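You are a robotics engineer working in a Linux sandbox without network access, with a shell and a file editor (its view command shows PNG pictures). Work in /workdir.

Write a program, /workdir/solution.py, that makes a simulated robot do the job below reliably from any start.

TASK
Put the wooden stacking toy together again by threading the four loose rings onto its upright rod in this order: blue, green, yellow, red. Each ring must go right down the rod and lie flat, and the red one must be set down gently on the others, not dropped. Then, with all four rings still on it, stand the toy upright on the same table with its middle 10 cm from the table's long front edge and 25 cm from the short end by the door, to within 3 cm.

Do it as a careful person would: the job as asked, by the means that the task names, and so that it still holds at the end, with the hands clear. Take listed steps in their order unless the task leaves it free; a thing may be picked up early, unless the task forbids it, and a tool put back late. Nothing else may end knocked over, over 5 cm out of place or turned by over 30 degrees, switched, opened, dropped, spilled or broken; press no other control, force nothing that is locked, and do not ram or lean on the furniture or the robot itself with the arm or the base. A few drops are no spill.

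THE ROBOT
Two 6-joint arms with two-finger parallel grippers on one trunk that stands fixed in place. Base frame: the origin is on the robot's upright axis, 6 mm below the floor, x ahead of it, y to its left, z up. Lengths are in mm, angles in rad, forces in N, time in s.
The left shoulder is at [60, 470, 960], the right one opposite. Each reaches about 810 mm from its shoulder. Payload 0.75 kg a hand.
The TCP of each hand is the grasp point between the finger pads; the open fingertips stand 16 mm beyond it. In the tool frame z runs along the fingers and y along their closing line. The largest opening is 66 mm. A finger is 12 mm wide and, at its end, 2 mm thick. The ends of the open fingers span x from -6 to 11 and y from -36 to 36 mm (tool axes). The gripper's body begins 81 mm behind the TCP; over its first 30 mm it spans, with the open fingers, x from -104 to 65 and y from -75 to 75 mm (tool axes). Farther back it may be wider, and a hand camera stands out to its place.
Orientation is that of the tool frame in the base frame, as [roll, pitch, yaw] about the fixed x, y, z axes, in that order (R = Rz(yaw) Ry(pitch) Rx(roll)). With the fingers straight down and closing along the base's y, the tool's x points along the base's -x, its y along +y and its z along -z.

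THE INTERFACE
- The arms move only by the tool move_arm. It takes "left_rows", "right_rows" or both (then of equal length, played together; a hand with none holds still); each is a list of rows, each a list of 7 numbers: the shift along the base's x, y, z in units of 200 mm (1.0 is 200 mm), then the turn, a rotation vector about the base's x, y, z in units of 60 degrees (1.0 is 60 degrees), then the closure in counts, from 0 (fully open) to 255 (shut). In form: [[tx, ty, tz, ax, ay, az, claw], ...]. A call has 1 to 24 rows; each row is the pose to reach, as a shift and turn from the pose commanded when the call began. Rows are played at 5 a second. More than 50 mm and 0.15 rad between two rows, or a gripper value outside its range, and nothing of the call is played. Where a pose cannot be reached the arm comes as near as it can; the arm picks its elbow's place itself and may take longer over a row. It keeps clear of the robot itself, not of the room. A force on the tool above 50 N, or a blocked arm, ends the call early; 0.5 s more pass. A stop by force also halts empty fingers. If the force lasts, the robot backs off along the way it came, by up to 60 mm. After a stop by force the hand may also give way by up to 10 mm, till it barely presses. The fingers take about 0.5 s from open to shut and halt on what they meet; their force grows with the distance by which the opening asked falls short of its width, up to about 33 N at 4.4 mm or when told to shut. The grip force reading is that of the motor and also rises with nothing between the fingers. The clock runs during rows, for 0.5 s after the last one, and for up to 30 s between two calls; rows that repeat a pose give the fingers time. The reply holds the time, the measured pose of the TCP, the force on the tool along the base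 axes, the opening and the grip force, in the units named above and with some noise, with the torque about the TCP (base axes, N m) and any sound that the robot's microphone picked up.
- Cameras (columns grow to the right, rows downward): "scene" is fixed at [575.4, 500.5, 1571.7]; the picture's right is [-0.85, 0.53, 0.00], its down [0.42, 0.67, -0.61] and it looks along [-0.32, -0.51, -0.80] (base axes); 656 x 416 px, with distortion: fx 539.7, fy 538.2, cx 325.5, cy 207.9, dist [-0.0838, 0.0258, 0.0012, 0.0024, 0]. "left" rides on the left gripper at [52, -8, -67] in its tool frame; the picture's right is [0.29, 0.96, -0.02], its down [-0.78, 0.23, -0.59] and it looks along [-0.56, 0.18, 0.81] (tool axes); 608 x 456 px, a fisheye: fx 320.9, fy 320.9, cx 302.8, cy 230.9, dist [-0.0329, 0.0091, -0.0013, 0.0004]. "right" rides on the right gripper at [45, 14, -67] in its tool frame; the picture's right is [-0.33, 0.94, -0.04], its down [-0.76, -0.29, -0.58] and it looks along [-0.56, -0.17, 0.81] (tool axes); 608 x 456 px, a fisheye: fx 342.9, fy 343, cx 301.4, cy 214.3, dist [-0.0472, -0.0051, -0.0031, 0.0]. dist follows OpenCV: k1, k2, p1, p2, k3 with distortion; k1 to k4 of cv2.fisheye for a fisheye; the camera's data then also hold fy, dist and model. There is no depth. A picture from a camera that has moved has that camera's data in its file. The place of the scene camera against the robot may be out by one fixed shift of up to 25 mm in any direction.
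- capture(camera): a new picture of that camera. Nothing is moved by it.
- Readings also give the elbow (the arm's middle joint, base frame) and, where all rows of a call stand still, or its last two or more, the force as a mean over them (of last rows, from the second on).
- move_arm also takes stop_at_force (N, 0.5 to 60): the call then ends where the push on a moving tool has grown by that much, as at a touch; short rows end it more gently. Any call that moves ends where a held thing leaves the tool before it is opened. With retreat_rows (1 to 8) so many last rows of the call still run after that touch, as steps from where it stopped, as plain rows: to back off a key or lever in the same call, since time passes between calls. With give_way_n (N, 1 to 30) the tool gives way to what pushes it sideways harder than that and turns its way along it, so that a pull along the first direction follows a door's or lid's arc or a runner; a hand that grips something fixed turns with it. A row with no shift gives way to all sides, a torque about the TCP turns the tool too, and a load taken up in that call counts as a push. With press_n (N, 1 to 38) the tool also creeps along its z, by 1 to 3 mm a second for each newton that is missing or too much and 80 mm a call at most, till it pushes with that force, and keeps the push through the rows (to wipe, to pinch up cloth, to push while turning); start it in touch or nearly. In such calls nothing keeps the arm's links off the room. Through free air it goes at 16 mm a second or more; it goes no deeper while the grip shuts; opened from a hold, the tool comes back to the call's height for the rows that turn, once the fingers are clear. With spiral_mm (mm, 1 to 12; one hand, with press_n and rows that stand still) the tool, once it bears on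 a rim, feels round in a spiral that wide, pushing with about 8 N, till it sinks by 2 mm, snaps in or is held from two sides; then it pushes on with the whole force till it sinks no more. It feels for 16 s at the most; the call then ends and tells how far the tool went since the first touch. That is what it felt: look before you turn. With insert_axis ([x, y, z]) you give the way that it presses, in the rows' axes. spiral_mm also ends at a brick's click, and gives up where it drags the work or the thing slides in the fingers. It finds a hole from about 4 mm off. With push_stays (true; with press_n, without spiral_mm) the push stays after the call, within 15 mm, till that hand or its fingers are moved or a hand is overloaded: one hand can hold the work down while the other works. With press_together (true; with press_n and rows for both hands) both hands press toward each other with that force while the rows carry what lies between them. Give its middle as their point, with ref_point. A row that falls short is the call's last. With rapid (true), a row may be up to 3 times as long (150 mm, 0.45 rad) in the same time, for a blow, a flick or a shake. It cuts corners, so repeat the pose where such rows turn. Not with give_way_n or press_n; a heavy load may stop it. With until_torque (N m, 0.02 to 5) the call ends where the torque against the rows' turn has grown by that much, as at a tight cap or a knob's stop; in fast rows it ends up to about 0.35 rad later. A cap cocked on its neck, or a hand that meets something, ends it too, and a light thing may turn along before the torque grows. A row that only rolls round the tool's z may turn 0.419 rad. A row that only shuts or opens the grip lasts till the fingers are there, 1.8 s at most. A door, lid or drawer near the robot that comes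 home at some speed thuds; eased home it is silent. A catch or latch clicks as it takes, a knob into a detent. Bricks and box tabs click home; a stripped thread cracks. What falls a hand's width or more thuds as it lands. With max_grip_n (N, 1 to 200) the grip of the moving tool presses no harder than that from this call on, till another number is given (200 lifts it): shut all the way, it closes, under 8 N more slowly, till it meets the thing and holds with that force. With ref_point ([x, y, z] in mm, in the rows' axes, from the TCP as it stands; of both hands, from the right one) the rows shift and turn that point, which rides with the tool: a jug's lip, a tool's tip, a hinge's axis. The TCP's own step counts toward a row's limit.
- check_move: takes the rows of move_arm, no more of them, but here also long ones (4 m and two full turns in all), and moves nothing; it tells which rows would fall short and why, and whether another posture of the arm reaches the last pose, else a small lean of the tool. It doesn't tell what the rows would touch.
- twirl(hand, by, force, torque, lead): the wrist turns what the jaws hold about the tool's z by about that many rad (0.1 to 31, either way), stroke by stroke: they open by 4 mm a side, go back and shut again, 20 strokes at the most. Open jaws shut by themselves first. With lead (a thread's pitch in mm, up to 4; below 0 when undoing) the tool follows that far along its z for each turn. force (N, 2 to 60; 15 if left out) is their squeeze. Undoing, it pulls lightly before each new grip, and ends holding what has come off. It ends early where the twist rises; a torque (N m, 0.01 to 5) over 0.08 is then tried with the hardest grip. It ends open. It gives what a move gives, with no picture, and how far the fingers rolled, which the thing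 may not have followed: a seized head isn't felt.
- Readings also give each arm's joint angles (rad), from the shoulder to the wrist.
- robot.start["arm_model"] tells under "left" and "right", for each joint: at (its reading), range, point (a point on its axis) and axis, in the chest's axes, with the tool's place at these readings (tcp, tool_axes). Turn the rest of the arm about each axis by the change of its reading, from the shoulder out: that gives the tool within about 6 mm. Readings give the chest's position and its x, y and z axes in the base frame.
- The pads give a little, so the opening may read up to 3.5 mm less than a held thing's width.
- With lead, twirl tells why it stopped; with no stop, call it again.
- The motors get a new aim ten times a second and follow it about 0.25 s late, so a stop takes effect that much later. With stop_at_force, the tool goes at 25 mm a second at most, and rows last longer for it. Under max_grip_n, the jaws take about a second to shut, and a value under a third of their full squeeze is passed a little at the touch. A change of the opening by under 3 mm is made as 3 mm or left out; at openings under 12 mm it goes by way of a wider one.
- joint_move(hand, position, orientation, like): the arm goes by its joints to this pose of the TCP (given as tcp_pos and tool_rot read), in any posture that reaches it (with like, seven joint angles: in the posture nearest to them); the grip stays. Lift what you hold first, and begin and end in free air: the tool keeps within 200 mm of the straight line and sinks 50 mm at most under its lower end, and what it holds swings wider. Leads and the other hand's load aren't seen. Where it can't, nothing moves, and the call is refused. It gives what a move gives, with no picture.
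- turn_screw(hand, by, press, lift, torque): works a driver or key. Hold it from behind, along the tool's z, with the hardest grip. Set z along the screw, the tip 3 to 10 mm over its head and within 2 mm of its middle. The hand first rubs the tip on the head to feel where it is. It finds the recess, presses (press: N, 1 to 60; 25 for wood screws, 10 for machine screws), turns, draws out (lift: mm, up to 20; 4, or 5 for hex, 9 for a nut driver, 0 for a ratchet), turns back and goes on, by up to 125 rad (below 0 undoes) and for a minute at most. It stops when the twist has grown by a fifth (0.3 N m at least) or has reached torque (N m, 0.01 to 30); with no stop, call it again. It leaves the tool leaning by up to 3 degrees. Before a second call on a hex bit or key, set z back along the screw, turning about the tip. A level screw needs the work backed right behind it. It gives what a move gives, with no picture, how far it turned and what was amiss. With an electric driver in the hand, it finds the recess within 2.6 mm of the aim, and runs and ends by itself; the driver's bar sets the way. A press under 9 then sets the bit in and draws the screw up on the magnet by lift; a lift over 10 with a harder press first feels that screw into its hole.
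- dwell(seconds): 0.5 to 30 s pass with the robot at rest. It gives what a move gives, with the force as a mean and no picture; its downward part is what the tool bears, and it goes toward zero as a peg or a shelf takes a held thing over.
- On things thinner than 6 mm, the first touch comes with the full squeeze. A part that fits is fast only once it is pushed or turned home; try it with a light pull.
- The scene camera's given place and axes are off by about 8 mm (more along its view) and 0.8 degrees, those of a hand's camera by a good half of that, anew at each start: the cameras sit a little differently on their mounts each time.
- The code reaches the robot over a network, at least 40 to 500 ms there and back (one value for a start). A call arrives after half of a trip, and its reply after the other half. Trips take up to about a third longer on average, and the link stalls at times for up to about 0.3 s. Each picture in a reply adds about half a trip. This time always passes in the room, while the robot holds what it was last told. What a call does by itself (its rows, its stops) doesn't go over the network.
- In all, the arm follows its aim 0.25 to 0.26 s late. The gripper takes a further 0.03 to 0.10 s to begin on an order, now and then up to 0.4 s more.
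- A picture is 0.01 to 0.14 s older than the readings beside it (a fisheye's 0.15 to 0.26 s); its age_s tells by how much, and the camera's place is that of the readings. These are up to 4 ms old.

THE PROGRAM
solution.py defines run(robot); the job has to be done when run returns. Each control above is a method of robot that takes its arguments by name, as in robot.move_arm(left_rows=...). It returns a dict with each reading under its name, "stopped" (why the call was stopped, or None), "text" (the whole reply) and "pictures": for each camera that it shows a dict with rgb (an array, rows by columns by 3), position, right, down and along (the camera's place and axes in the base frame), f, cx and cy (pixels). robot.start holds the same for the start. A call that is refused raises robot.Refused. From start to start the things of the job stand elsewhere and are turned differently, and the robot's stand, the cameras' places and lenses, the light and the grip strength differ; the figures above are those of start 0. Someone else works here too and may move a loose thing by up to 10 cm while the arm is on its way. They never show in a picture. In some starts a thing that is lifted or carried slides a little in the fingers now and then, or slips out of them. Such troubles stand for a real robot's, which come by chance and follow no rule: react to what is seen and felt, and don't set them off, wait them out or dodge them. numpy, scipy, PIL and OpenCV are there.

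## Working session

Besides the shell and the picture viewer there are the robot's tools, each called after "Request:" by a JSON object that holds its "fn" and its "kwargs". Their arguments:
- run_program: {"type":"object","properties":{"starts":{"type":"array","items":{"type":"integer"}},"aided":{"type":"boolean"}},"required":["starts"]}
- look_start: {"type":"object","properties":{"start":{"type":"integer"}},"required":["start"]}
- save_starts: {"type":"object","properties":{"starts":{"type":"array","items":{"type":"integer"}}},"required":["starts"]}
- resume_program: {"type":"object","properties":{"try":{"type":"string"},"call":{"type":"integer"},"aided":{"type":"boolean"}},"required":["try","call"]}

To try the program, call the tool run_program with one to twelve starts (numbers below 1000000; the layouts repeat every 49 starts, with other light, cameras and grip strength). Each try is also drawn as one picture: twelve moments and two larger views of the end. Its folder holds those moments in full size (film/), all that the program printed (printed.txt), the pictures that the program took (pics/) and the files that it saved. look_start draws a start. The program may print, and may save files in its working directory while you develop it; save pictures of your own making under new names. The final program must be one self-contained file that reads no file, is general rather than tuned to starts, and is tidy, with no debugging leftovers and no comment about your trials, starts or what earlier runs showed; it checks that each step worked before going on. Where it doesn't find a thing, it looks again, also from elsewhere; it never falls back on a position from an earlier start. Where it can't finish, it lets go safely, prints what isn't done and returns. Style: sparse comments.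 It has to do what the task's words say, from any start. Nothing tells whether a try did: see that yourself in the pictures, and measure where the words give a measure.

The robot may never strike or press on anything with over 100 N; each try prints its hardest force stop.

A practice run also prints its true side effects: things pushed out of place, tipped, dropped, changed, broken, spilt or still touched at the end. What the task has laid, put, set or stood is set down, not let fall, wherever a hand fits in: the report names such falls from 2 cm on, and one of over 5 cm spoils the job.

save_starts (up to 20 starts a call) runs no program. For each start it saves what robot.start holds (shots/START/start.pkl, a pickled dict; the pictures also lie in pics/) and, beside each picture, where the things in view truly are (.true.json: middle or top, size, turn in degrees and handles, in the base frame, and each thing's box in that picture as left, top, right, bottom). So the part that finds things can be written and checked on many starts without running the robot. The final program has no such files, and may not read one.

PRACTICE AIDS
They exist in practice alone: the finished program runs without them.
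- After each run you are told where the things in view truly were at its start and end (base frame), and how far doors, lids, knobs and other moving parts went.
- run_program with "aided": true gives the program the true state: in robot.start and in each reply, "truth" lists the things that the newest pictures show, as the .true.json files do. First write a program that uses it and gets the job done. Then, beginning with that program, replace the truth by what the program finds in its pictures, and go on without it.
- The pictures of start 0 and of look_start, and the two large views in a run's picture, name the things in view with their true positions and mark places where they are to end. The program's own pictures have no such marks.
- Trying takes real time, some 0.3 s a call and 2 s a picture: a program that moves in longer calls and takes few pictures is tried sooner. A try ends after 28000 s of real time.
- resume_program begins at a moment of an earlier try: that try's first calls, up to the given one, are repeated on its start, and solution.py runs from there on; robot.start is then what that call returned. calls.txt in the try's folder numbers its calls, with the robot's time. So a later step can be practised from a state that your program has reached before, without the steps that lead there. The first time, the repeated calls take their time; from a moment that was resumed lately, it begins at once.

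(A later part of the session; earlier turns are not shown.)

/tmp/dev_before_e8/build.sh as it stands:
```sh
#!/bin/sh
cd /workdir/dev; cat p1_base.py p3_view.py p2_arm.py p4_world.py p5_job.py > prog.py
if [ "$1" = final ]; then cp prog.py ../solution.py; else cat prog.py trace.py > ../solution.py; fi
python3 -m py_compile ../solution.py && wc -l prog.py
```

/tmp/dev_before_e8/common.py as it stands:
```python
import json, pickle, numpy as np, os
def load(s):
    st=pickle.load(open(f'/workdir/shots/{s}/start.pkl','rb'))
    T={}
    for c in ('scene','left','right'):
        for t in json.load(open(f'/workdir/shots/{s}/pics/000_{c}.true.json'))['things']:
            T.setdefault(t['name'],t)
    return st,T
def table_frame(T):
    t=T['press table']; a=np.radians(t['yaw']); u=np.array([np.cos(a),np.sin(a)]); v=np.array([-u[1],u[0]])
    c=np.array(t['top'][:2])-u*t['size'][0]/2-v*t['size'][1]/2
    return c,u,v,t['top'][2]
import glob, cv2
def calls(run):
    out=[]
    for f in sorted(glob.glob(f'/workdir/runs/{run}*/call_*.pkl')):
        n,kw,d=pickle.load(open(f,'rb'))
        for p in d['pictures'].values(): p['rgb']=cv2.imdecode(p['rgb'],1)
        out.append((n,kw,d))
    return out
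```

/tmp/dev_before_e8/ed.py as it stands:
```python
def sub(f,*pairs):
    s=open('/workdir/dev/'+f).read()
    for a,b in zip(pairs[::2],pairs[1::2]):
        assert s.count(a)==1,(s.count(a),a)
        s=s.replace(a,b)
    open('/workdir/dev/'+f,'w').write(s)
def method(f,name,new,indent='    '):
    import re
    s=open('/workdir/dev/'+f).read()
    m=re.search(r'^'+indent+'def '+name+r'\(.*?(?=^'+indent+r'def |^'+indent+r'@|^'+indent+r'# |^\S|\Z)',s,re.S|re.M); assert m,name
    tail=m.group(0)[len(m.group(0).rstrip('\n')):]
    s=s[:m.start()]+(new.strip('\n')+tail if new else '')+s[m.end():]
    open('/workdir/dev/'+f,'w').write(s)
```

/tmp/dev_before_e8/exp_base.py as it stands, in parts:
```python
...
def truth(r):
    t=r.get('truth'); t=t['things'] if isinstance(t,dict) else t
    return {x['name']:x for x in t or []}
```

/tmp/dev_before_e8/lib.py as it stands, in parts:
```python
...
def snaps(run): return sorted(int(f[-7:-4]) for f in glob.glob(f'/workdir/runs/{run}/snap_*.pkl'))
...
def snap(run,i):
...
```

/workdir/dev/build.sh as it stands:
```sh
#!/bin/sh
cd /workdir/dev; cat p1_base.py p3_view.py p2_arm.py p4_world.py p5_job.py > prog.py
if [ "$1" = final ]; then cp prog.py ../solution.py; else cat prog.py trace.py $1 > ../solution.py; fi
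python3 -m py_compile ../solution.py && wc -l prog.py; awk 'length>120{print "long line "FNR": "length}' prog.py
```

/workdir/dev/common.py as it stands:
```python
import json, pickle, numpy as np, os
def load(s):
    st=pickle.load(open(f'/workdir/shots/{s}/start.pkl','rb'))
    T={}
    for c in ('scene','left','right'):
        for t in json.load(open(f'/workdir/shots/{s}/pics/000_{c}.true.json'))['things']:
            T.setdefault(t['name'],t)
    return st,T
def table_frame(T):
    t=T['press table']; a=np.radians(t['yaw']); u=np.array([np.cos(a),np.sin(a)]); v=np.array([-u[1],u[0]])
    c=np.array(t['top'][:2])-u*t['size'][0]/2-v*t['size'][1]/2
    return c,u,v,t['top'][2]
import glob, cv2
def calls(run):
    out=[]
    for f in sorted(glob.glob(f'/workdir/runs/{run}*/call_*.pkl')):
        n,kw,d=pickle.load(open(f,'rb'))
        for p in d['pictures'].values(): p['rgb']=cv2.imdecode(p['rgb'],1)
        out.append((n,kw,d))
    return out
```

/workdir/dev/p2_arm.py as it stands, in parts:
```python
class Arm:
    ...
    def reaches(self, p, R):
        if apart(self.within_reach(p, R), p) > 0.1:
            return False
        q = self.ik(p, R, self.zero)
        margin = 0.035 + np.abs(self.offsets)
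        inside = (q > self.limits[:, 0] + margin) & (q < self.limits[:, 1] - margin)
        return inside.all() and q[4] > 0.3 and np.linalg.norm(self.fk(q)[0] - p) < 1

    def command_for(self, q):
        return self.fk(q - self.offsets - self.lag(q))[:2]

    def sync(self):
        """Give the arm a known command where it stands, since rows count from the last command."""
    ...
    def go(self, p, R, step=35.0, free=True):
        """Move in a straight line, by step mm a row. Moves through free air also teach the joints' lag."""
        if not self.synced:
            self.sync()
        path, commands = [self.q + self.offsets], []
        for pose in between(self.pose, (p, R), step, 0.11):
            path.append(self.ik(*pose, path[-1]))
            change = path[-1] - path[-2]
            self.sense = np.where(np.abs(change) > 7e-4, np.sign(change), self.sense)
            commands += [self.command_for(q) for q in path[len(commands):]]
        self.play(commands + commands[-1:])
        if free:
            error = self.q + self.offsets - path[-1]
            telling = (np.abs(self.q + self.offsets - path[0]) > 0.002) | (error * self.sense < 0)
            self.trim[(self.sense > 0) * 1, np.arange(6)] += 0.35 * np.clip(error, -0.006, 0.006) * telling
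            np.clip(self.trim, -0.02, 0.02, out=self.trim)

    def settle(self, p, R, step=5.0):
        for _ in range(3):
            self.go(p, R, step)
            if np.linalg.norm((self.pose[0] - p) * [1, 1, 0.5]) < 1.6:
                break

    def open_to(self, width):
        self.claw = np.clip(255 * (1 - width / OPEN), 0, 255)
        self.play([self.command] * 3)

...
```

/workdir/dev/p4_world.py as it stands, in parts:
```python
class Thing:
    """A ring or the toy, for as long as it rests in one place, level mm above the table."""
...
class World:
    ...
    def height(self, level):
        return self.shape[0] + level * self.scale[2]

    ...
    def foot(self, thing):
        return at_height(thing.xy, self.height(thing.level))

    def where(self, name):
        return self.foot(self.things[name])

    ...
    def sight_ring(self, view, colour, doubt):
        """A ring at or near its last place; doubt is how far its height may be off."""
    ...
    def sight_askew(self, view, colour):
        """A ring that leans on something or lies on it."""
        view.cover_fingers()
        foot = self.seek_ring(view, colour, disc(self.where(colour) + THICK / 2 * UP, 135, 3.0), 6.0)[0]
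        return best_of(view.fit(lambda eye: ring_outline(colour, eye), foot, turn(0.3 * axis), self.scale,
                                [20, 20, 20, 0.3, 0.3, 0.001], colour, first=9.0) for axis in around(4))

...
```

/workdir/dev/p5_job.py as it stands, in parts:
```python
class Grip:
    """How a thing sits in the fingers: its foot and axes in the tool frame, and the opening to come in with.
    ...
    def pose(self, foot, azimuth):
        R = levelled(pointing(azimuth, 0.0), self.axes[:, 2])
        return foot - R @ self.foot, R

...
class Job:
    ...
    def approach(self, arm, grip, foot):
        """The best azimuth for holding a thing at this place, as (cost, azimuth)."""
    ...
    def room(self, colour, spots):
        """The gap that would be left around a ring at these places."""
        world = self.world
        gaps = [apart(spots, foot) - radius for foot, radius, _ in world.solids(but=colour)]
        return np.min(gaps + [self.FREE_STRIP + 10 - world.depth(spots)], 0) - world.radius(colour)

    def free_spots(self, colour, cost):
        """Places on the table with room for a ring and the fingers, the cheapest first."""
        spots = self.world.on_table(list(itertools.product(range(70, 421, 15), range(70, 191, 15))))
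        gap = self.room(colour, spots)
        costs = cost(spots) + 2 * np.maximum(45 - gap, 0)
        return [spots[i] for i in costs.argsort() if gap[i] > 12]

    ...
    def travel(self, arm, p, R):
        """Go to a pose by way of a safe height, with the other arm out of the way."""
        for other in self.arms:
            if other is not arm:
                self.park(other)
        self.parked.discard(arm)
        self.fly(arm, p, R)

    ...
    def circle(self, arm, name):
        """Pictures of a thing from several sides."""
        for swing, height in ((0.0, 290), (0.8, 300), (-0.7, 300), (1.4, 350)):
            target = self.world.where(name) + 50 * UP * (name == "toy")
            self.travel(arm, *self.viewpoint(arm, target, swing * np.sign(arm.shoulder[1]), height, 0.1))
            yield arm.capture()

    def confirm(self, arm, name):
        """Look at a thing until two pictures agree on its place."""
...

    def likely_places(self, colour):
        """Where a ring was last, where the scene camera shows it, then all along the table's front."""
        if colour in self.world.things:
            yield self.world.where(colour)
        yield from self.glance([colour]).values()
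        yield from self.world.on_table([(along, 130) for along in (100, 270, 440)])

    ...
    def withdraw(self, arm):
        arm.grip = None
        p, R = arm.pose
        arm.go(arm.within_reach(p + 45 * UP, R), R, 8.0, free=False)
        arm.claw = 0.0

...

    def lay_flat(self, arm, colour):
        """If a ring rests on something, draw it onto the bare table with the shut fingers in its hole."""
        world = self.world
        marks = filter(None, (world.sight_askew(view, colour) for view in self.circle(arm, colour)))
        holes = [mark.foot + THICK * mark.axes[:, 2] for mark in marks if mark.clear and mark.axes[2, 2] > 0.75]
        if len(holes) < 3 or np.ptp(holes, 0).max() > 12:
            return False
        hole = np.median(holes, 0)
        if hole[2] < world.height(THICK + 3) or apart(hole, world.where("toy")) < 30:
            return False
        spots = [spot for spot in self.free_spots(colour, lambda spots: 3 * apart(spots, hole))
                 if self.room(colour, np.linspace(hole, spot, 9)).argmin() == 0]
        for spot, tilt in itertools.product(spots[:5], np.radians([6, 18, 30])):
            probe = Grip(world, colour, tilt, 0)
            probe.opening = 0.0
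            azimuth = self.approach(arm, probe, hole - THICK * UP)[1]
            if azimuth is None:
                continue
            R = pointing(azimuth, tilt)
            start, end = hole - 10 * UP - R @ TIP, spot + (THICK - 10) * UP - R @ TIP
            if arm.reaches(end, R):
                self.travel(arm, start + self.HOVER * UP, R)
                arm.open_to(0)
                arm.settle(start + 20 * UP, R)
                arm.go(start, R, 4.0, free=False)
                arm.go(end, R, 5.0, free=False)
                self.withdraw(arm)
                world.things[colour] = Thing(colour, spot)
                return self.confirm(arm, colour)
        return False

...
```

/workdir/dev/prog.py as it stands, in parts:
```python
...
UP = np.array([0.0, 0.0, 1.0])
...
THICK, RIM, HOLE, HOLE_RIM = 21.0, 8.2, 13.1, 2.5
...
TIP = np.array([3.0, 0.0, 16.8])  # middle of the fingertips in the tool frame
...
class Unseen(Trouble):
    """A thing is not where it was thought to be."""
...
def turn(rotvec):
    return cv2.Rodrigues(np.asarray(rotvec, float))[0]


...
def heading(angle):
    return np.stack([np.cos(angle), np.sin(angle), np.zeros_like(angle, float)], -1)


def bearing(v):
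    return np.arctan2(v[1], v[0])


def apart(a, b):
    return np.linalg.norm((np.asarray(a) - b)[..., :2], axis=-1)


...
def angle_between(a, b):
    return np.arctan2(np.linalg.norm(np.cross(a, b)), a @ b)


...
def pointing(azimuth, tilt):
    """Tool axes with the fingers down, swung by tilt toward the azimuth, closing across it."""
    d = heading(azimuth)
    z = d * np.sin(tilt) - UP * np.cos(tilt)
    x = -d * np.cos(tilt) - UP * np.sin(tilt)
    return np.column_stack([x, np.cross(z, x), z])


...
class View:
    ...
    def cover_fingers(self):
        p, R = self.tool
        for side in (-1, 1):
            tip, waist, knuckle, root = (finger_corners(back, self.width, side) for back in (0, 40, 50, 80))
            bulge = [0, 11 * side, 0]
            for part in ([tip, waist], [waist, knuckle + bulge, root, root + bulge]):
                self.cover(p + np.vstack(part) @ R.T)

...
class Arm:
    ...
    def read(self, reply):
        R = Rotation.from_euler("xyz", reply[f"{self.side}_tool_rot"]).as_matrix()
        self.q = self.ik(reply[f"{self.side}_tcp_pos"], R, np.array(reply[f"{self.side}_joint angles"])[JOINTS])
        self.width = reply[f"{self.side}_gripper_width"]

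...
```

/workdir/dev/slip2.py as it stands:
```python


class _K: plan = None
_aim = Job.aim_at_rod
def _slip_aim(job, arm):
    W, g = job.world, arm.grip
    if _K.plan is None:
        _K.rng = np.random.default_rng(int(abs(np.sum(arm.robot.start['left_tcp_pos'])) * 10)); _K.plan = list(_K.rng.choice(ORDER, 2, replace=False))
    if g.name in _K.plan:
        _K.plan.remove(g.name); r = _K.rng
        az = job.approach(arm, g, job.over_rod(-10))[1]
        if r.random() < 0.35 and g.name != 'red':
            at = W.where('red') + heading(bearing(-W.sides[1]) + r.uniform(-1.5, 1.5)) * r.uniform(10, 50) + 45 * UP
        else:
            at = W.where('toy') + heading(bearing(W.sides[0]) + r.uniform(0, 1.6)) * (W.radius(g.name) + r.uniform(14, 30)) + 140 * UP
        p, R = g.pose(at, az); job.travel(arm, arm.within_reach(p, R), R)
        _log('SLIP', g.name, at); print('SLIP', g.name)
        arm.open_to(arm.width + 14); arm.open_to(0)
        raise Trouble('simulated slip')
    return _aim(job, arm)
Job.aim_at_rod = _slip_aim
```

```bash
cd /workdir/runs; for s in 16 20 21 24 27 29 30 32; do echo == $s; grep -E "SLIP|askew|lay_flat|EXC|!!" 029_start$s/log.txt | grep -v thud | cut -c1-170 | head -32; done
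```

```text
== 16
[ 31    57]   SLIP blue [373.  194.  879.5]
[ 33    60]   EXC Trouble('simulated slip')
[ 43    78]   lay_flat left blue
[ 45    82]    askew ('1.00/0.89', array([358.2, 204. , 762. ]), 14) [362.0, 201.0, 763.0] 13
[ 47    86]    askew ('1.00/0.86', array([359.3, 204.1, 760.4]), 14) [362.0, 201.0, 763.0] 13
[ 49    90]    askew ('1.00/0.91', array([358.6, 203.6, 761.6]), 14) [362.0, 201.0, 763.0] 13
[ 51    96]    askew ('1.00/0.97', array([359.2, 204.3, 760.7]), 14) [362.0, 201.0, 763.0] 13
[ 61   116]   lay_flat left blue
[ 63   121]    askew ('1.00/0.83', array([358.3, 203.6, 762.2]), 14) [362.0, 201.0, 763.0] 13
[ 65   124]    askew ('1.00/0.84', array([358.8, 203.8, 760.9]), 13) [362.0, 201.0, 763.0] 13
[ 67   129]    askew ('1.00/0.89', array([358.7, 203.3, 761.4]), 14) [362.0, 201.0, 763.0] 13
[ 69   134]    askew ('1.00/0.98', array([359. , 203.7, 760.7]), 12) [362.0, 201.0, 763.0] 13
[ 77   153]   lay_flat left blue
[ 79   158]    askew ('1.00/0.83', array([358.2, 203.9, 762.3]), 14) [362.0, 201.0, 763.0] 13
[ 81   161]    askew ('1.00/0.84', array([359.2, 203.6, 760.5]), 14) [362.0, 201.0, 763.0] 13
[ 83   166]    askew ('1.00/0.91', array([358.3, 204.4, 762.6]), 13) [362.0, 201.0, 763.0] 13
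[ 85   171]    askew ('1.00/0.97', array([358.9, 204. , 760.9]), 13) [362.0, 201.0, 763.0] 13
[ 93   188]   lay_flat left blue
[ 95   191]    askew None [362.0, 201.0, 763.0] 13
[ 97   194]    askew None [362.0, 201.0, 763.0] 13
[ 99   199]    askew None [362.0, 201.0, 763.0] 13
[101   203]    askew None [362.0, 201.0, 763.0] 13
[120   237]   lay_flat right blue
[122   239]    askew None [362.0, 201.0, 763.0] 13
[124   242]    askew None [362.0, 201.0, 763.0] 13
[126   244]    askew None [362.0, 201.0, 763.0] 13
[128   248]    askew None [362.0, 201.0, 763.0] 13
[128   248]   EXC Lost('the blue ring was not found lying on the table')
== 20
[ 56    98]   SLIP green [391.6 297.4 881.3]
[ 58   101]   EXC Trouble('simulated slip')
[103   176]   SLIP yellow [389.1 295.2 881.8]
[105   179]   EXC Trouble('simulated slip')
[115   197]   lay_flat left yellow
[117   202]    askew None [576.0, 175.0, 780.0] 90
[119   205]    askew None [576.0, 175.0, 780.0] 90
[121   210]    askew None [576.0, 175.0, 780.0] 90
[123   216]    askew None [576.0, 175.0, 780.0] 90
[133   236]   lay_flat left yellow
[135   240]    askew None [576.0, 175.0, 780.0] 90
[137   243]    askew ('0.93/0.82', array([581.8, 187.2, 780.8]), 40) [576.0, 175.0, 780.0] 90
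[139   248]    askew None [576.0, 175.0, 780.0] 90
[141   252]    askew ('1.00/0.88', array([581.6, 186.9, 780.2]), 41) [576.0, 175.0, 780.0] 90
[149   270]   lay_flat left yellow
[151   275]    askew None [576.0, 175.0, 780.0] 90
[153   278]    askew None [576.0, 175.0, 780.0] 90
[155   283]    askew None [576.0, 175.0, 780.0] 90
[157   289]    askew None [576.0, 175.0, 780.0] 90
[165   306]   lay_flat left yellow
[167   310]    askew None [576.0, 175.0, 780.0] 90
[169   313]    askew ('0.88/0.85', array([580. , 186.2, 783.8]), 37) [576.0, 175.0, 780.0] 90
[171   318]    askew None [576.0, 175.0, 780.0] 90
[173   322]    askew ('0.92/0.83', array([580.6, 186. , 782. ]), 38) [576.0, 175.0, 780.0] 90
[181   335]   lay_flat left yellow
[183   338]    askew ('1.00/0.89', array([582.3, 186.4, 778.7]), 53) [576.0, 175.0, 780.0] 90
[185   341]    askew ('1.00/0.81', array([580.5, 185.6, 783.4]), 21) [576.0, 175.0, 780.0] 90
[187   344]    askew None [576.0, 175.0, 780.0] 90
[189   347]    askew ('1.00/0.81', array([581.2, 185.8, 781.7]), 28) [576.0, 175.0, 780.0] 90
[189   347]   EXC Lost('the yellow ring was not found lying on the table')
== 21
[ 56   107]   SLIP green [361.6 302.8 867.8]
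[ 58   110]   EXC Trouble('simulated slip')
[ 68   130]   lay_flat left green
[ 70   135]    askew ('0.97/0.95', array([361.4, 315. , 758.3]), 26) [371.0, 321.0, 758.0] 27
[ 72   138]    askew ('0.97/0.91', array([361.6, 315.4, 757.4]), 27) [371.0, 321.0, 758.0] 27
[ 74   143]    askew ('0.97/0.95', array([360.9, 314.8, 759.5]), 26) [371.0, 321.0, 758.0] 27
[ 76   149]    askew ('1.00/1.00', array([361. , 314.6, 757.9]), 27) [371.0, 321.0, 758.0] 27
[155   303]   SLIP red [349.  289.1 868.6]
[157   306]   EXC Trouble('simulated slip')
[168   328]   lay_flat left red
[170   332]    askew None [-39.0, 1025.0, 11.0] 180
[172   336]    askew None [-39.0, 1025.0, 11.0] 180
[174   341]    askew None [-39.0, 1025.0, 11.0] 180
[176   347]    askew None [-39.0, 1025.0, 11.0] 180
[196   386]   lay_flat right red
[198   389]    askew None [-39.0, 1025.0, 11.0] 180
[200   392]    askew None [-39.0, 1025.0, 11.0] 180
[202   396]    askew None [-39.0, 1025.0, 11.0] 180
[204   400]    askew None [-39.0, 1025.0, 11.0] 180
[213   422]   lay_flat left red
[215   427]    askew None None None
[217   431]    askew None [-39.0, 1025.0, 11.0] 180
[219   436]    askew None None None
[221   442]    askew None [-39.0, 1025.0, 11.0] 180
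[229   461]   lay_flat left red
[231   464]    askew None None None
[233   468]    askew None [-39.0, 1025.0, 11.0] 180
[235   473]    askew None None None
[237   478]    askew None [-39.0, 1025.0, 11.0] 180
[245   493]   lay_flat left red
[247   496]    askew None None None
[249   499]    askew None None None
== 24
[139   284]   SLIP yellow [546.   46.7 816.1]
[141   288]   EXC Trouble('simulated slip')
[153   309]   lay_flat left yellow
[155   312]    askew ('1.00/0.89', array([508.6,  62.9, 797.5]), 18) [509.0, 67.0, 792.0] 18
[157   316]    askew ('1.00/0.97', array([508.4,  62.1, 797.1]), 17) [509.0, 67.0, 792.0] 18
[159   320]    askew ('1.00/0.88', array([509. ,  63.8, 797.8]), 19) [509.0, 67.0, 792.0] 18
[161   324]    askew ('1.00/0.97', array([508.2,  62.1, 797.8]), 18) [509.0, 67.0, 792.0] 18
[214   426]   SLIP red [401.3 136.6 911.8]
[216   430]   EXC Trouble('simulated slip')
== 27
[ 58   102]   SLIP green [410.8 175.2 870.8]
[ 60   105]   EXC Trouble('simulated slip')
[ 70   124]   lay_flat left green
[ 72   128]    askew ('0.71/0.88', array([412.8, 167.6, 766.9]), 35) [423.0, 169.0, 765.0] 34
[ 74   132]    askew None [423.0, 169.0, 765.0] 34
[ 76   136]    askew ('0.80/0.92', array([413.7, 167.4, 764.2]), 34) [423.0, 169.0, 765.0] 34
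[ 78   142]    askew ('0.87/0.94', array([413.1, 167.8, 764.7]), 33) [423.0, 169.0, 765.0] 34
[ 79   147]     !! move_arm None ['left hand out of reach, approached as far as the arm can: row 17 (row 17: joint 6 at its end (1 is at the shoulder); short by 6.0 mm an
[ 79   147]     EXC Trouble('the left arm stopped short (out of reach)')
[ 90   171]   lay_flat left green
[ 92   175]    askew ('0.80/0.59', array([399.1, 169.2, 785.6]), 33) [423.0, 169.0, 765.0] 34
[ 94   179]    askew None [423.0, 169.0, 765.0] 34
[ 96   183]    askew ('1.00/0.95', array([413.3, 168.2, 765.5]), 33) [423.0, 169.0, 765.0] 34
[ 98   189]    askew ('0.97/0.93', array([413.5, 168. , 764. ]), 33) [423.0, 169.0, 765.0] 34
[108   210]   lay_flat left green
[110   215]    askew None [423.0, 169.0, 765.0] 34
[112   218]    askew ('0.71/0.73', array([421.5, 170.3, 753.5]), 33) [423.0, 169.0, 765.0] 34
[114   223]    askew ('1.00/0.93', array([413.6, 167.2, 764.2]), 34) [423.0, 169.0, 765.0] 34
[116   229]    askew ('0.76/0.81', array([414.3, 168.8, 762.7]), 33) [423.0, 169.0, 765.0] 34
[231   438]   SLIP red [405.2 152.5 872.2]
[233   442]   EXC Trouble('simulated slip')
[244   461]   lay_flat left red
[246   466]    askew ('1.00/0.70', array([459.9, 152.2, 753.6]), 13) [477.0, 142.0, 741.0] 180
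[248   469]    askew ('0.62/0.72', array([453.8, 142.1, 760. ]), 13) [477.0, 142.0, 741.0] 180
[250   474]    askew ('0.72/0.78', array([465.1, 152.6, 746.6]), 17) [477.0, 142.0, 741.0] 180
[252   480]    askew None [477.0, 142.0, 741.0] 180
== 29
[ 31    56]   SLIP blue [534.2 105.7 809.7]
[ 33    60]   EXC Trouble('simulated slip')
[ 45    79]   lay_flat left blue
[ 47    82]    askew ('1.00/0.88', array([510.1,  98.6, 793.5]), 17) [506.0, 94.0, 790.0] 20
[ 49    85]    askew ('1.00/0.95', array([509.8,  98. , 793.8]), 17) [506.0, 94.0, 790.0] 20
[ 51    88]    askew ('1.00/0.92', array([510.8,  97.7, 791.4]), 19) [506.0, 94.0, 790.0] 20
[ 53    92]    askew ('1.00/0.98', array([509.1,  98.2, 794.9]), 17) [506.0, 94.0, 790.0] 20
[104   181]   SLIP green [407.7 208.9 904.8]
[106   184]   EXC Trouble('simulated slip')
[117   204]   lay_flat left green
[119   208]    askew ('1.00/0.92', array([404. , 223.9, 797.7]), 29) [400.0, 221.0, 795.0] 29
[121   211]    askew None [400.0, 221.0, 795.0] 29
[123   216]    askew ('1.00/0.94', array([403.8, 224.9, 800.1]), 29) [400.0, 221.0, 795.0] 29
[125   221]    askew ('1.00/0.95', array([403. , 223.3, 798.8]), 29) [400.0, 221.0, 795.0] 29
== 30
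[ 56   104]   SLIP green [493.1 175.6 804.2]
[ 58   108]   EXC Trouble('simulated slip')
[ 70   129]   lay_flat left green
[ 72   133]    askew ('1.00/1.00', array([502.9, 177. , 793.7]), 2) [494.0, 168.0, 790.0] 0
[ 74   136]    askew ('1.00/1.00', array([503.4, 176.8, 792.7]), 2) [494.0, 168.0, 790.0] 0
[ 76   141]    askew ('1.00/0.91', array([503.3, 177.7, 793.9]), 2) [494.0, 168.0, 790.0] 0
[ 78   145]    askew ('1.00/0.98', array([503.4, 177. , 793.2]), 2) [494.0, 168.0, 790.0] 0
[160   298]   SLIP red [312.3 277.2 899.7]
[162   302]   EXC Trouble('simulated slip')
== 32
[ 84   143]   SLIP yellow [441.  211.6 782.7]
[ 86   146]   EXC Trouble('simulated slip')
[ 98   168]   lay_flat left yellow
[100   172]    askew ('1.00/0.86', array([432.5, 210.1, 765.9]), 24) [440.0, 209.0, 762.0] 22
[102   176]    askew ('1.00/0.86', array([432.5, 209.1, 766. ]), 22) [440.0, 209.0, 762.0] 22
[104   180]    askew ('1.00/0.98', array([433.3, 211.1, 765.4]), 22) [440.0, 209.0, 762.0] 22
[106   186]    askew ('1.00/0.72', array([425.7, 198.3, 790.6]), 23) [440.0, 209.0, 762.0] 22
[116   207]   lay_flat left yellow
[118   212]    askew ('1.00/0.84', array([432.2, 209.7, 765.8]), 24) [440.0, 209.0, 762.0] 22
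[120   215]    askew ('1.00/0.83', array([432.2, 208.8, 765.5]), 24) [440.0, 209.0, 762.0] 22
[122   220]    askew ('1.00/0.77', array([432.9, 210.3, 764.1]), 22) [440.0, 209.0, 762.0] 22
[124   225]    askew ('1.00/0.97', array([433.1, 207.4, 767.1]), 19) [440.0, 209.0, 762.0] 22
[177   317]   SLIP red [315.5 243.3 877.5]
[179   320]   EXC Trouble('simulated slip')
[190   339]   lay_flat left red
[192   344]    askew None [347.0, 250.0, 765.0] 90
[194   347]    askew ('1.00/0.71', array([344.5, 250.9, 757.5]), 37) [347.0, 250.0, 765.0] 90
[196   352]    askew ('1.00/0.62', array([341.7, 247.3, 758.9]), 54) [347.0, 250.0, 765.0] 90
[198   358]    askew None [347.0, 250.0, 765.0] 90
[208   378]   lay_flat left red
[210   382]    askew ('1.00/0.69', array([343.6, 248. , 759.5]), 35) [347.0, 250.0, 765.0] 90
[212   386]    askew ('1.00/0.80', array([344.1, 250.6, 758.3]), 40) [347.0, 250.0, 765.0] 90
[214   390]    askew ('1.00/0.62', array([340.1, 248.2, 761. ]), 57) [347.0, 250.0, 765.0] 90
[216   396]    askew None [347.0, 250.0, 765.0] 90
[224   414]   lay_flat left red
[226   419]    askew None [347.0, 250.0, 765.0] 90
[228   422]    askew ('1.00/0.71', array([343.2, 249.5, 758.2]), 40) [347.0, 250.0, 765.0] 90
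[230   427]    askew ('1.00/0.62', array([340.5, 246.4, 758.9]), 56) [347.0, 250.0, 765.0] 90
[232   433]    askew ('1.00/0.66', array([337.5, 244.2, 775.5]), 72) [347.0, 250.0, 765.0] 90
[240   451]   lay_flat left red
[242   456]    askew None [347.0, 250.0, 765.0] 90
[244   459]    askew None [347.0, 250.0, 765.0] 90
```

```bash
cd /workdir/dev; cat > e12.py <<'EOF'
from ed import *
sub('p2_arm.py',
"""            self.sync()
        path, commands""","""            self.sync()
        turning = self.azimuth(p, R) - self.azimuth(*self.pose)
        if abs(turning) > 2.5:
            self.go((self.pose[0] + p) / 2, turn(turning / 2 * UP) @ self.pose[1], step, free)
        path, commands""",
"""    def command_for(self, q):
""",'''    def azimuth(self, p, R):
        """The hand's azimuth, counted so that it never passes the wrist's end stop."""
        ahead = bearing(p - self.shoulder)
        return ahead + bearing(turn(-ahead * UP) @ np.cross(R[:, 1], UP))

    def command_for(self, q):
''')
method('p5_job.py','lay_flat','''
    def lay_flat(self, arm, colour):
        """If a ring rests on something, draw it onto the bare table with the shut fingers in its hole."""
        hole = self.find_raised_hole(arm, colour)
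        if hole is None:
            return False
        spots = [spot for spot in self.free_spots(colour, lambda spots: 3 * apart(spots, hole))
                 if self.room(colour, np.linspace(hole, spot, 9)).argmin() == 0]
        for spot, tilt in itertools.product(spots[:5], np.radians([6, 18, -15, 30, -27])):
            probe = Grip(self.world, colour, tilt, 0)
            probe.opening = 0.0
            azimuth = self.approach(arm, probe, hole - THICK * UP)[1]
            if azimuth is None:
                continue
            R = pointing(azimuth, tilt)
            start, end = hole - 10 * UP - R @ TIP, spot + (THICK - 10) * UP - R @ TIP
            if arm.reaches(end, R):
                self.travel(arm, start + self.HOVER * UP, R)
                arm.open_to(0)
                arm.settle(start + 20 * UP, R)
                arm.go(start, R, 4.0, free=False)
                if arm.pose[0][2] - start[2] > 6:
                    raise Unseen(f"the fingers did not get into the {colour} ring")
                arm.go(end, R, 5.0, free=False)
                self.world.things[colour] = Thing(colour, spot)
                self.withdraw(arm)
                return self.confirm(arm, colour)
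        return False
''')
sub('p5_job.py',
"""    def likely_places(self, colour):
""",'''    def find_raised_hole(self, arm, colour):
        """The mouth of a loose ring's hole if the ring rests on something, else None."""
        world = self.world
        marks = filter(None, (world.sight_askew(view, colour) for view in self.circle(arm, colour)))
        holes = [mark.foot + THICK * mark.axes[:, 2] for mark in marks if mark.clear and mark.axes[2, 2] > 0.8]
        if not holes:
            return None
        hole = np.median(holes, 0)
        agreed = (np.linalg.norm(holes - hole, axis=1) < 6).sum() > 2
        return hole if agreed and hole[2] > world.height(THICK + 3) and apart(hole, world.where("toy")) > 30 else None

    def likely_places(self, colour):
''')
EOF
python3 e12.py; ./build.sh slip2.py
```

```text
1418 prog.py
```

Request:
{"fn": "run_program", "kwargs": {"starts": [16,27,33,35,37,40], "aided": true}}

```text
start 16: the program ran to its end; ended at 255 s after 130 calls; force stops 0; side effects: stacking rings blue was dropped, not set down; picture: runs/030_start16/film.png
truly, at the start (base frame, mm): blue ring middle [361.0, 98.0, 752.0], turned 129.0 degrees; stacking rings middle [301.0, 204.0, 807.0], turned 143.0 degrees; green ring middle [424.0, 14.0, 752.0], turned 129.0 degrees; yellow ring middle [524.0, -73.0, 752.0], turned -31.0 degrees; red ring middle [460.0, 128.0, 752.0], turned 121.0 degrees; press table top [982.0, -185.0, 741.0], turned -51.0 degrees; heat press platen middle [704.0, 292.0, 1009.0], turned to 49.9 degrees (shut 0.0, open 50.0); heat press power switch middle [658.0, 47.0, 820.0], turned to -0.0 degrees (shut 0.0, open 48.0)
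truly, at the end (base frame, mm): blue ring middle [371.0, 194.0, 761.0], turned 130.0 degrees; stacking rings middle [297.0, 206.0, 807.0], turned 144.0 degrees; green ring middle [424.0, 14.0, 752.0], turned 129.0 degrees; yellow ring middle [524.0, -73.0, 752.0], turned -31.0 degrees; red ring middle [460.0, 128.0, 752.0], turned 121.0 degrees; press table top [982.0, -185.0, 741.0], turned -51.0 degrees
truly, parts that move: heat press platen turns from 0 (shut) to 50 (open) degrees: 49.9 at the start, 49.9 to 49.9 on the way, 49.9 at the end; heat press power switch turns from 0 (shut) to 48 (open) degrees: -0 at the start, -0 to -0 on the way, -0 at the end
SLIP blue
Trying again: simulated slip.
Stopped: the blue ring was not found lying on the table. Not done: thread the blue ring, thread the green ring, thread the yellow ring, thread the red ring, stand the toy at its place.

start 27: the program ran to its end; ended at 477 s after 268 calls; force stops 0; side effects: stacking rings green tipped; stacking rings red tipped; picture: runs/030_start27/film.png
truly, at the start (base frame, mm): blue ring middle [426.0, 52.0, 741.0], turned 132.0 degrees; stacking rings middle [356.0, 157.0, 797.0], turned 137.0 degrees; green ring middle [491.0, -27.0, 741.0], turned 132.0 degrees; yellow ring middle [588.0, -110.0, 741.0], turned 63.0 degrees; red ring middle [547.0, 72.0, 741.0], turned 144.0 degrees; press table top [1045.0, -197.0, 731.0], turned -48.0 degrees
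truly, at the end (base frame, mm): blue ring middle [505.0, 26.0, 754.0], turned 133.0 degrees; stacking rings middle [506.0, 26.0, 797.0], turned 139.0 degrees; green ring middle [506.0, 25.0, 775.0], turned 82.0 degrees; yellow ring middle [504.0, 26.0, 796.0], turned 79.0 degrees; red ring middle [505.0, 24.0, 817.0], turned -37.0 degrees; press table top [1045.0, -197.0, 731.0], turned -48.0 degrees
truly, parts that move: heat press platen turns from 0 (shut) to 50 (open) degrees: 49.9 at the start, 49.9 to 49.9 on the way, 49.9 at the end; heat press power switch turns from 0 (shut) to 48 (open) degrees: -0 at the start, -0 to -0 on the way, -0 at the end; dial turns from 0 (shut) to 355 (open) degrees: 0 at the start, 0 to 0 on the way, 0 at the end; mug press left jaw slides from 0 (shut) to 8 (open) mm: 0 at the start, 0 to 0 on the way, 0 at the end
SLIP green
Trying again: simulated slip.
Trying again: the green ring is not under the hand.
SLIP red
Trying again: simulated slip.
Done: all four rings are on the toy, and it stands at its place.

start 33: the program ran to its end; ended at 273 s after 121 calls; force stops 0; side effects: none; picture: runs/030_start33/film.png
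truly, at the start (base frame, mm): blue ring middle [371.0, 137.0, 770.0], turned 140.0 degrees; stacking rings middle [286.0, 236.0, 826.0], turned 141.0 degrees; green ring middle [450.0, 65.0, 770.0], turned 140.0 degrees; yellow ring middle [543.0, -28.0, 770.0], turned 179.0 degrees; red ring middle [479.0, 193.0, 770.0], turned -163.0 degrees; press table top [1048.0, -26.0, 759.0], turned -40.0 degrees; heat press platen middle [675.0, 398.0, 1032.0], turned to 49.9 degrees (shut 0.0, open 50.0)
truly, at the end (base frame, mm): blue ring middle [379.0, 228.0, 778.0], turned 139.0 degrees; stacking rings middle [287.0, 236.0, 826.0], turned 142.0 degrees; green ring middle [450.0, 65.0, 770.0], turned 140.0 degrees; yellow ring middle [543.0, -28.0, 770.0], turned 179.0 degrees; red ring middle [479.0, 193.0, 770.0], turned -163.0 degrees; press table top [1048.0, -26.0, 759.0], turned -40.0 degrees; heat press platen middle [675.0, 398.0, 1032.0], turned to 49.9 degrees (shut 0.0, open 50.0)
truly, parts that move: heat press platen turns from 0 (shut) to 50 (open) degrees: 49.9 at the start, 49.9 to 49.9 on the way, 49.9 at the end; heat press power switch turns from 0 (shut) to 48 (open) degrees: -0 at the start, -0 to -0 on the way, -0 at the end; dial turns from 0 (shut) to 355 (open) degrees: 0 at the start, 0 to 0 on the way, 0 at the end
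SLIP blue
Trying again: simulated slip.
Stopped: the blue ring was not found lying on the table. Not done: thread the blue ring, thread the green ring, thread the yellow ring, thread the red ring, stand the toy at its place.

start 35: the program ran to its end; ended at 439 s after 239 calls; force stops 0; side effects: stacking rings red tipped; stacking rings red was dropped, not set down; picture: runs/030_start35/film.png
truly, at the start (base frame, mm): blue ring middle [381.0, 183.0, 758.0], turned 141.0 degrees; stacking rings middle [296.0, 277.0, 815.0], turned 142.0 degrees; green ring middle [460.0, 112.0, 758.0], turned 141.0 degrees; yellow ring middle [554.0, 36.0, 758.0], turned 35.0 degrees; red ring middle [486.0, 272.0, 758.0], turned -65.0 degrees; press table top [1059.0, 28.0, 748.0], turned -39.0 degrees; heat press platen middle [685.0, 448.0, 1021.0], turned to 49.9 degrees (shut 0.0, open 50.0)
truly, at the end (base frame, mm): blue ring middle [299.0, 282.0, 771.0], turned 35.0 degrees; stacking rings middle [301.0, 282.0, 815.0], turned 142.0 degrees; green ring middle [301.0, 283.0, 793.0], turned 141.0 degrees; yellow ring middle [303.0, 280.0, 814.0], turned 38.0 degrees; red ring middle [443.0, 540.0, 775.0], turned -91.0 degrees; press table top [1059.0, 28.0, 748.0], turned -39.0 degrees
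truly, parts that move: heat press platen turns from 0 (shut) to 50 (open) degrees: 49.9 at the start, 49.9 to 49.9 on the way, 49.9 at the end; heat press power switch turns from 0 (shut) to 48 (open) degrees: -0 at the start, -0 to -0 on the way, -0 at the end
SLIP blue
Trying again: simulated slip.
Trying again: the green ring is not under the hand.
SLIP red
Trying again: simulated slip.
Stopped: the red ring was not found lying on the table. Not done: thread the red ring, stand the toy at its place.

start 37: the program ran to its end; ended at 509 s after 239 calls; force stops 0; side effects: stacking rings red tipped; picture: runs/030_start37/film.png
truly, at the start (base frame, mm): blue ring middle [406.0, 148.0, 772.0], turned 140.0 degrees; stacking rings middle [320.0, 246.0, 830.0], turned 131.0 degrees; green ring middle [484.0, 75.0, 772.0], turned 140.0 degrees; yellow ring middle [587.0, 8.0, 772.0], turned 96.0 degrees; red ring middle [533.0, 188.0, 772.0], turned 108.0 degrees; heat press platen middle [712.0, 405.0, 1039.0], turned to 49.9 degrees (shut 0.0, open 50.0)
truly, at the end (base frame, mm): blue ring middle [480.0, 139.0, 786.0], turned 148.0 degrees; stacking rings middle [481.0, 138.0, 830.0], turned 135.0 degrees; green ring middle [482.0, 138.0, 807.0], turned 103.0 degrees; yellow ring middle [483.0, 137.0, 829.0], turned 120.0 degrees; red ring middle [480.0, 137.0, 851.0], turned 62.0 degrees; press table top [1082.0, -26.0, 761.0], turned -40.0 degrees
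truly, parts that move: heat press platen turns from 0 (shut) to 50 (open) degrees: 49.9 at the start, 49.9 to 49.9 on the way, 49.9 at the end; heat press power switch turns from 0 (shut) to 48 (open) degrees: -0 at the start, -0 to -0 on the way, -0 at the end
SLIP green
Trying again: simulated slip.
SLIP red
Trying again: simulated slip.
Done: all four rings are on the toy, and it stands at its place.

start 40: the program ran to its end; ended at 579 s after 305 calls; force stops 0; side effects: none; picture: runs/030_start40/film.png
truly, at the start (base frame, mm): blue ring middle [378.0, 140.0, 761.0], turned 140.0 degrees; stacking rings middle [293.0, 237.0, 817.0], turned 146.0 degrees; green ring middle [456.0, 68.0, 761.0], turned 140.0 degrees; yellow ring middle [535.0, -28.0, 761.0], turned 159.0 degrees; red ring middle [495.0, 175.0, 761.0], turned 20.0 degrees; press table top [1047.0, -33.0, 751.0], turned -40.0 degrees; heat press platen middle [678.0, 390.0, 1019.0], turned to 49.9 degrees (shut 0.0, open 50.0)
truly, at the end (base frame, mm): blue ring middle [456.0, 132.0, 774.0], turned 143.0 degrees; stacking rings middle [455.0, 132.0, 817.0], turned 148.0 degrees; green ring middle [455.0, 131.0, 795.0], turned 125.0 degrees; yellow ring middle [454.0, 133.0, 816.0], turned 166.0 degrees; red ring middle [455.0, 132.0, 837.0], turned 12.0 degrees; press table top [1047.0, -33.0, 751.0], turned -40.0 degrees; heat press platen middle [678.0, 390.0, 1019.0], turned to 49.9 degrees (shut 0.0, open 50.0)
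truly, parts that move: heat press platen turns from 0 (shut) to 50 (open) degrees: 49.9 at the start, 49.9 to 49.9 on the way, 49.9 at the end; heat press power switch turns from 0 (shut) to 48 (open) degrees: -0 at the start, -0 to -0 on the way, -0 at the end; dial turns from 0 (shut) to 355 (open) degrees: 0 at the start, 0 to 0 on the way, 0 at the end
SLIP green
Trying again: simulated slip.
Trying again: the fingers did not get down around the yellow ring.
SLIP yellow
Trying again: simulated slip.
Trying again: the yellow ring is not under the hand.
Done: all four rings are on the toy, and it stands at its place.
```

```bash
cd /workdir/dev; cat > t17.py <<'EOF'
from lib import *
import re
for run in sys.argv[1:]:
    L=open(f'/workdir/runs/{run}/log.txt').read()
    m=re.search(r"\[ *(\d+) +\d+\] +askew \('\S+', array\((\[.*?\])\)",L); hole=np.array(eval(m[2]))+10*UP
    i=max(s for s in snaps(run) if s<int(m[1])); W,v=snap(run,i)
    c=re.search(r"corner True \[(.*?)\] (\S+)",L); W.corner=np.array(c[1].split(),float); W.sides=heading(np.radians(float(c[2]))+np.array([0,np.pi/2]))
    J=Job.__new__(Job); J.world=W; J.arms=W.arms; J.blocked=[]
    uv=lambda p:((p-W.corner)@W.sides.T).round()
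    print(run,'hole',uv(hole),{n:uv(W.where(n)) for n in W.things})
    S=J.free_spots('blue',lambda s:3*apart(s,hole)); print(len(S))
    for s in S[:6]: print(uv(s),J.room('blue',np.linspace(hole,s,9)).round())
    for t in (6,18,-15,30,-27):
        g=Grip(W,'blue',np.radians(t),0); g.opening=0; print(t,J.approach(W.arms[0],g,hole-THICK*UP))
EOF
python3 t17.py 030_start16 030_start33 029_start16; for s in 27 35 40; do echo == $s; grep -B14 -E "EXC.*(not under|get down)" ../runs/030_start$s/log.txt | cut -c1-170; done
```

```text
030_start16 hole [114. 128.] {'green': array([285.,  54.]), 'yellow': array([416.,  75.]), 'red': array([221., 155.]), 'toy': array([57., 79.]), 'blue': array([119., 129.])}
3
[325. 160.] [-32.  -9. -22. -48. -69. -54. -28.  -2.  16.]
[340. 160.] [-32.  -7. -25. -53. -67. -44. -17.   8.  22.]
[355. 160.] [-32.  -6. -29. -57. -62. -35.  -6.  12.  13.]
6 (inf, None)
18 (inf, None)
-15 (np.float64(33.598003936290766), np.float64(0.3247327002900644))
30 (np.float64(20.631367938494197), np.float64(-2.4677941029008625))
-27 (np.float64(4.35201236932572), np.float64(-0.7224648509065332))
030_start33 hole [136. 134.] {'green': array([294.,  56.]), 'yellow': array([426.,  45.]), 'red': array([234., 172.]), 'toy': array([59., 81.]), 'blue': array([125., 121.])}
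8
[340. 160.] [-16.  -1. -24. -46. -56. -44. -23.   1.  14.]
[355. 160.] [-16.  -2. -27. -49. -54. -37. -12.   7.  21.]
[370. 160.] [-16.  -4. -30. -51. -50. -28.  -1.  12.  25.]
[370. 145.] [-16.  -3. -28. -46. -44. -24. -11.   0.  18.]
[385. 160.] [-16.  -6. -33. -53. -45. -19.   2.  18.  25.]
[385. 145.] [-16.  -5. -31. -47. -39. -16.  -8.   7.  14.]
6 (np.float64(27.13538426355128), np.float64(-1.6917540950907715))
18 (np.float64(32.700692985112276), np.float64(-1.6917540950907715))
-15 (np.float64(0.0), np.float64(-0.6445565438941738))
30 (np.float64(24.546648738813424), np.float64(-2.389885795888503))
-27 (np.float64(0.0), np.float64(-0.6445565438941738))
029_start16 hole [102. 125.] {'green': array([285.,  53.]), 'yellow': array([415.,  74.]), 'red': array([221., 154.]), 'toy': array([62., 81.]), 'blue': array([118., 130.])}
3
[325. 160.] [-47. -23. -13. -41. -66. -58. -31.  -3.  17.]
[340. 160.] [-47. -22. -16. -46. -68. -49. -20.   9.  23.]
[355. 160.] [-47. -20. -20. -50. -65. -39.  -8.  12.  14.]
6 (inf, None)
18 (inf, None)
-15 (inf, None)
30 (np.float64(24.13278348481016), np.float64(-2.4737172993693965))
-27 (np.float64(31.27696253798691), np.float64(-0.37932219697620134))
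== 27
[ 61   106]   confirm left green
[ 63   108]    see l b0.81/0.92[-9.1 -1.7] g*0.50/0.72[-4.7 -0.9] [731.6  99.5  -0.8]
[ 65   112]    see l b0.33/0.95[-9.3 -1.4] g0.89/0.58[-5.9  0.8] y1.00/0.84[-10.8   0.1] r!1.00/0.56 [731.   99.5  -0.7]
[ 65   112]  confirm left blue
[ 67   116]   see l b0.75/0.94[-9.6 -1.4] g0.41/0.81[-5.8  0.5] r*1.00/0.79[-11.6   0.3] t1.00/0.94[-10.   -0.9] [730.9  99.4  -0.7]
[ 67   116] stack green
[ 67   116]  take left Grip(green tilt 12 side 1 w 35.0)
[ 70   122]   open_to 48.0 -> 48.0
[ 71   124]   go l [468.6 216.6 789.7] err [-0.2  0.9 -0.4] [-0.1  0.   0.2] w 48.0
[ 72   124]   see l  [730.9  99.4  -0.7]
[ 73   126]   go l [473.3 225.4 789.7] err [-1.8  0.8 -2.2] [ 0.2  0.4 -0.1] w 48.0
[ 74   126]   see l  [730.9  99.4  -0.7]
[ 75   129]   go l [463.8 207.8 789.7] err [ 0.3 -0.7  0.2] [0.2 0.2 0. ] w 48.0
[ 76   129]   see l  [730.9  99.4  -0.7]
[ 76   129]   EXC Unseen('the green ring is not under the hand')
== 35
[ 66   115]    go l [294.7 255.1 943.4] err [ 0.6 -0.9 -0.8] [-0.   0.1  0. ] w 46.9
[ 66   115]   lies_on_toy left blue
[ 66   115]    confirm left blue
[ 68   116]     see l b*0.86/0.89[13.7  3.3] g1.00/0.95[15.4  5.4] y1.00/0.81[15.2  6.9] r0.63/0.97[13.3  5.4] t*1.00/0.92[14.4  3.1] [747.8 102.5  -0.9]
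[ 70   120]     see l b0.86/0.98[13.6  3.6] g0.31/1.00[15.3  5.4] r1.00/0.89[13.3  5.3] t1.00/0.97[14.4  3.2] [747.9 102.4  -0.9]
[ 70   120] stack green
[ 70   120]  take left Grip(green tilt 12 side 1 w 36.0)
[ 73   127]   open_to 49.0 -> 49.0
[ 74   128]   go l [456.5  96.1 807.4] err [ 0.6  0.5 -0.4] [-0.1  0.1  0.2] w 49.0
[ 75   128]   see l g!0.31/0.90 y0.83/0.79[14.9  6.9] [748.  102.4  -0.9]
[ 76   131]   go l [463.  103.7 807.4] err [1.7 0.3 1.5] [-0.2 -0.2  0.1] w 49.0
[ 77   131]   see l g!0.31/0.90 y0.93/0.92[14.8  6.8] [748.1 102.4  -0.9]
[ 78   134]   go l [450.   88.5 807.4] err [ 1.9  0.1 -0.6] [0.1 0.1 0.4] w 49.0
[ 79   134]   see l g!0.31/0.95 y0.74/0.87[14.8  6.8] [748.1 102.4  -0.9]
[ 79   134]   EXC Unseen('the green ring is not under the hand')
== 40
[128   241]    see r y1.00/1.00[ 4.1 -4.6] r1.00/0.98[ 6.4 -4.4] [750.7 100.7  -1. ]
[128   241]    see r y1.00/0.98[ 4.5 -4.2] r1.00/0.98[ 6.7 -4. ] [750.7 100.7  -1. ]
[128   241]    see r g0.88/0.71[ 7.7 -2.2] y1.00/1.00[ 4.7 -4.1] r1.00/1.00[ 6.8 -3.9] t0.83/0.83[ 7.7 -1.9] [750.8 100.7  -1. ]
[128   241]    see r g0.88/0.73[ 7.7 -2.2] y1.00/0.97[ 4.6 -4.2] r0.97/0.98[ 6.7 -4. ] t1.00/0.94[ 7.7 -1.9] [750.8 100.7  -1. ]
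[128   241]    corner True [204.9 215.1 750.8] -41 goal [459.2 126.5 750.8] []
[128   241] stack yellow
[128   241]  bring_nearer yellow left
[128   241]   take right Grip(yellow tilt 30 side -1 w 29.6)
[131   252]    open_to 42.6 -> 43.0
[132   254]    go r [518.5 -17.7 810.3] err [ 0.5 -0.1 -0.6] [-0.2 -0.  -0.3] w 43.0
[133   254]    see r y0.95/0.98[ 5.  -4.2] r!0.43/0.68 [750.9 100.7  -1. ]
[134   257]    go r [518.9 -17.7 796.3] err [-0.5  1.  -0.4] [-0.2 -0.   0.1] w 43.0
[135   259]    go r [523.2 -13.8 779. ] err [-1.   3.9  5.2] [ 0.6 -0.2  0.3] w 43.0
[136   261]    go r [523.2 -13.8 779. ] err [-0.4  4.1  4.7] [ 0.8 -0.5  0.3] w 42.7
[136   261]    EXC Trouble('the fingers did not get down around the yellow ring')
--
[184   346]    see l g0.47/0.70[ 8.4 -2.1] y*0.81/0.73[10.1 -2.5] r0.59/0.93[ 7.6 -3.4] t0.94/1.00[ 8.3 -2. ] [750.7 100.8  -1. ]
[186   350]    see l g0.28/0.89[ 8.6 -2.3] r0.61/0.97[ 7.8 -3.5] [750.8 100.9  -1. ]
[188   356]    see l g0.67/0.79[ 8.6 -2.4] y0.81/0.72[10.5 -2.8] r0.59/0.88[ 7.8 -3.7] t1.00/1.00[ 8.6 -2.3] [750.8 100.9  -1. ]
[188   356]  confirm left green
[190   360]   see l g0.86/0.89[ 8.5 -2.2] r0.59/0.92[ 7.8 -3.5] t1.00/0.94[ 8.6 -2.5] [750.8 101.   -1. ]
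[190   360] stack yellow
[190   360]  take left Grip(yellow tilt 12 side 1 w 29.7)
[193   367]   open_to 42.7 -> 43.0
[194   368]   go l [474.6 113.  809.9] err [-0.6 -0.5 -0.3] [-0.1 -0.1  0.1] w 43.0
[195   368]   see l r0.65/0.68[ 7.7 -3.6] [750.9 100.9  -1. ]
[196   371]   go l [480.8 120.9 809.9] err [-3.4 -3.  -1.1] [-0.2  0.2 -0.1] w 42.6
[197   371]   see l r0.64/0.69[ 7.7 -4.6] [751.  100.9  -1. ]
[198   374]   go l [468.4 105.1 809.9] err [ 0.4  0.2 -0.1] [-0.2  0.2 -0.2] w 43.0
[199   374]   see l r0.64/0.60[ 7.7 -4.6] [751.  100.9  -1. ]
[199   374]   EXC Unseen('the yellow ring is not under the hand')
```

```bash
cd /workdir/dev; cat > t18.py <<'EOF'
from lib import *
for run,c,I in (('030_start27','green',(63,65,67)),('030_start40','yellow',(184,188))):
    for i in I:
        W,v=snap(run,i); v.cover_fingers(); m=W.sight_ring(v,c,2.0); a=W.sight_askew(v,c)
        print(v.i, m and (round(m.foot[2]-W.height(0),1), round(np.degrees(angle_between(m.axes[:,2],UP)),1), round(m.seen,2), round(m.matched,2)), a and (round(a.matched,2), round(np.degrees(angle_between(a.axes[:,2],UP)))), v.truth[c]['tilt'])
EOF
python3 t18.py
```

```text
27:63 (np.float64(0.3), np.float64(0.0), np.float64(0.5), np.float64(0.72)) (np.float64(1.0), 15) 160
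27:65 (np.float64(-0.8), np.float64(0.0), np.float64(0.89), np.float64(0.58)) (np.float64(1.0), 18) 160
27:67 (np.float64(0.6), np.float64(0.0), np.float64(0.41), np.float64(0.81)) (np.float64(1.0), 19) 160
40:184 (np.float64(1.9), np.float64(0.0), np.float64(0.81), np.float64(0.73)) (np.float64(1.0), 23) 23
40:188 (np.float64(0.9), np.float64(0.0), np.float64(0.81), np.float64(0.72)) (np.float64(1.0), 23) 23
```

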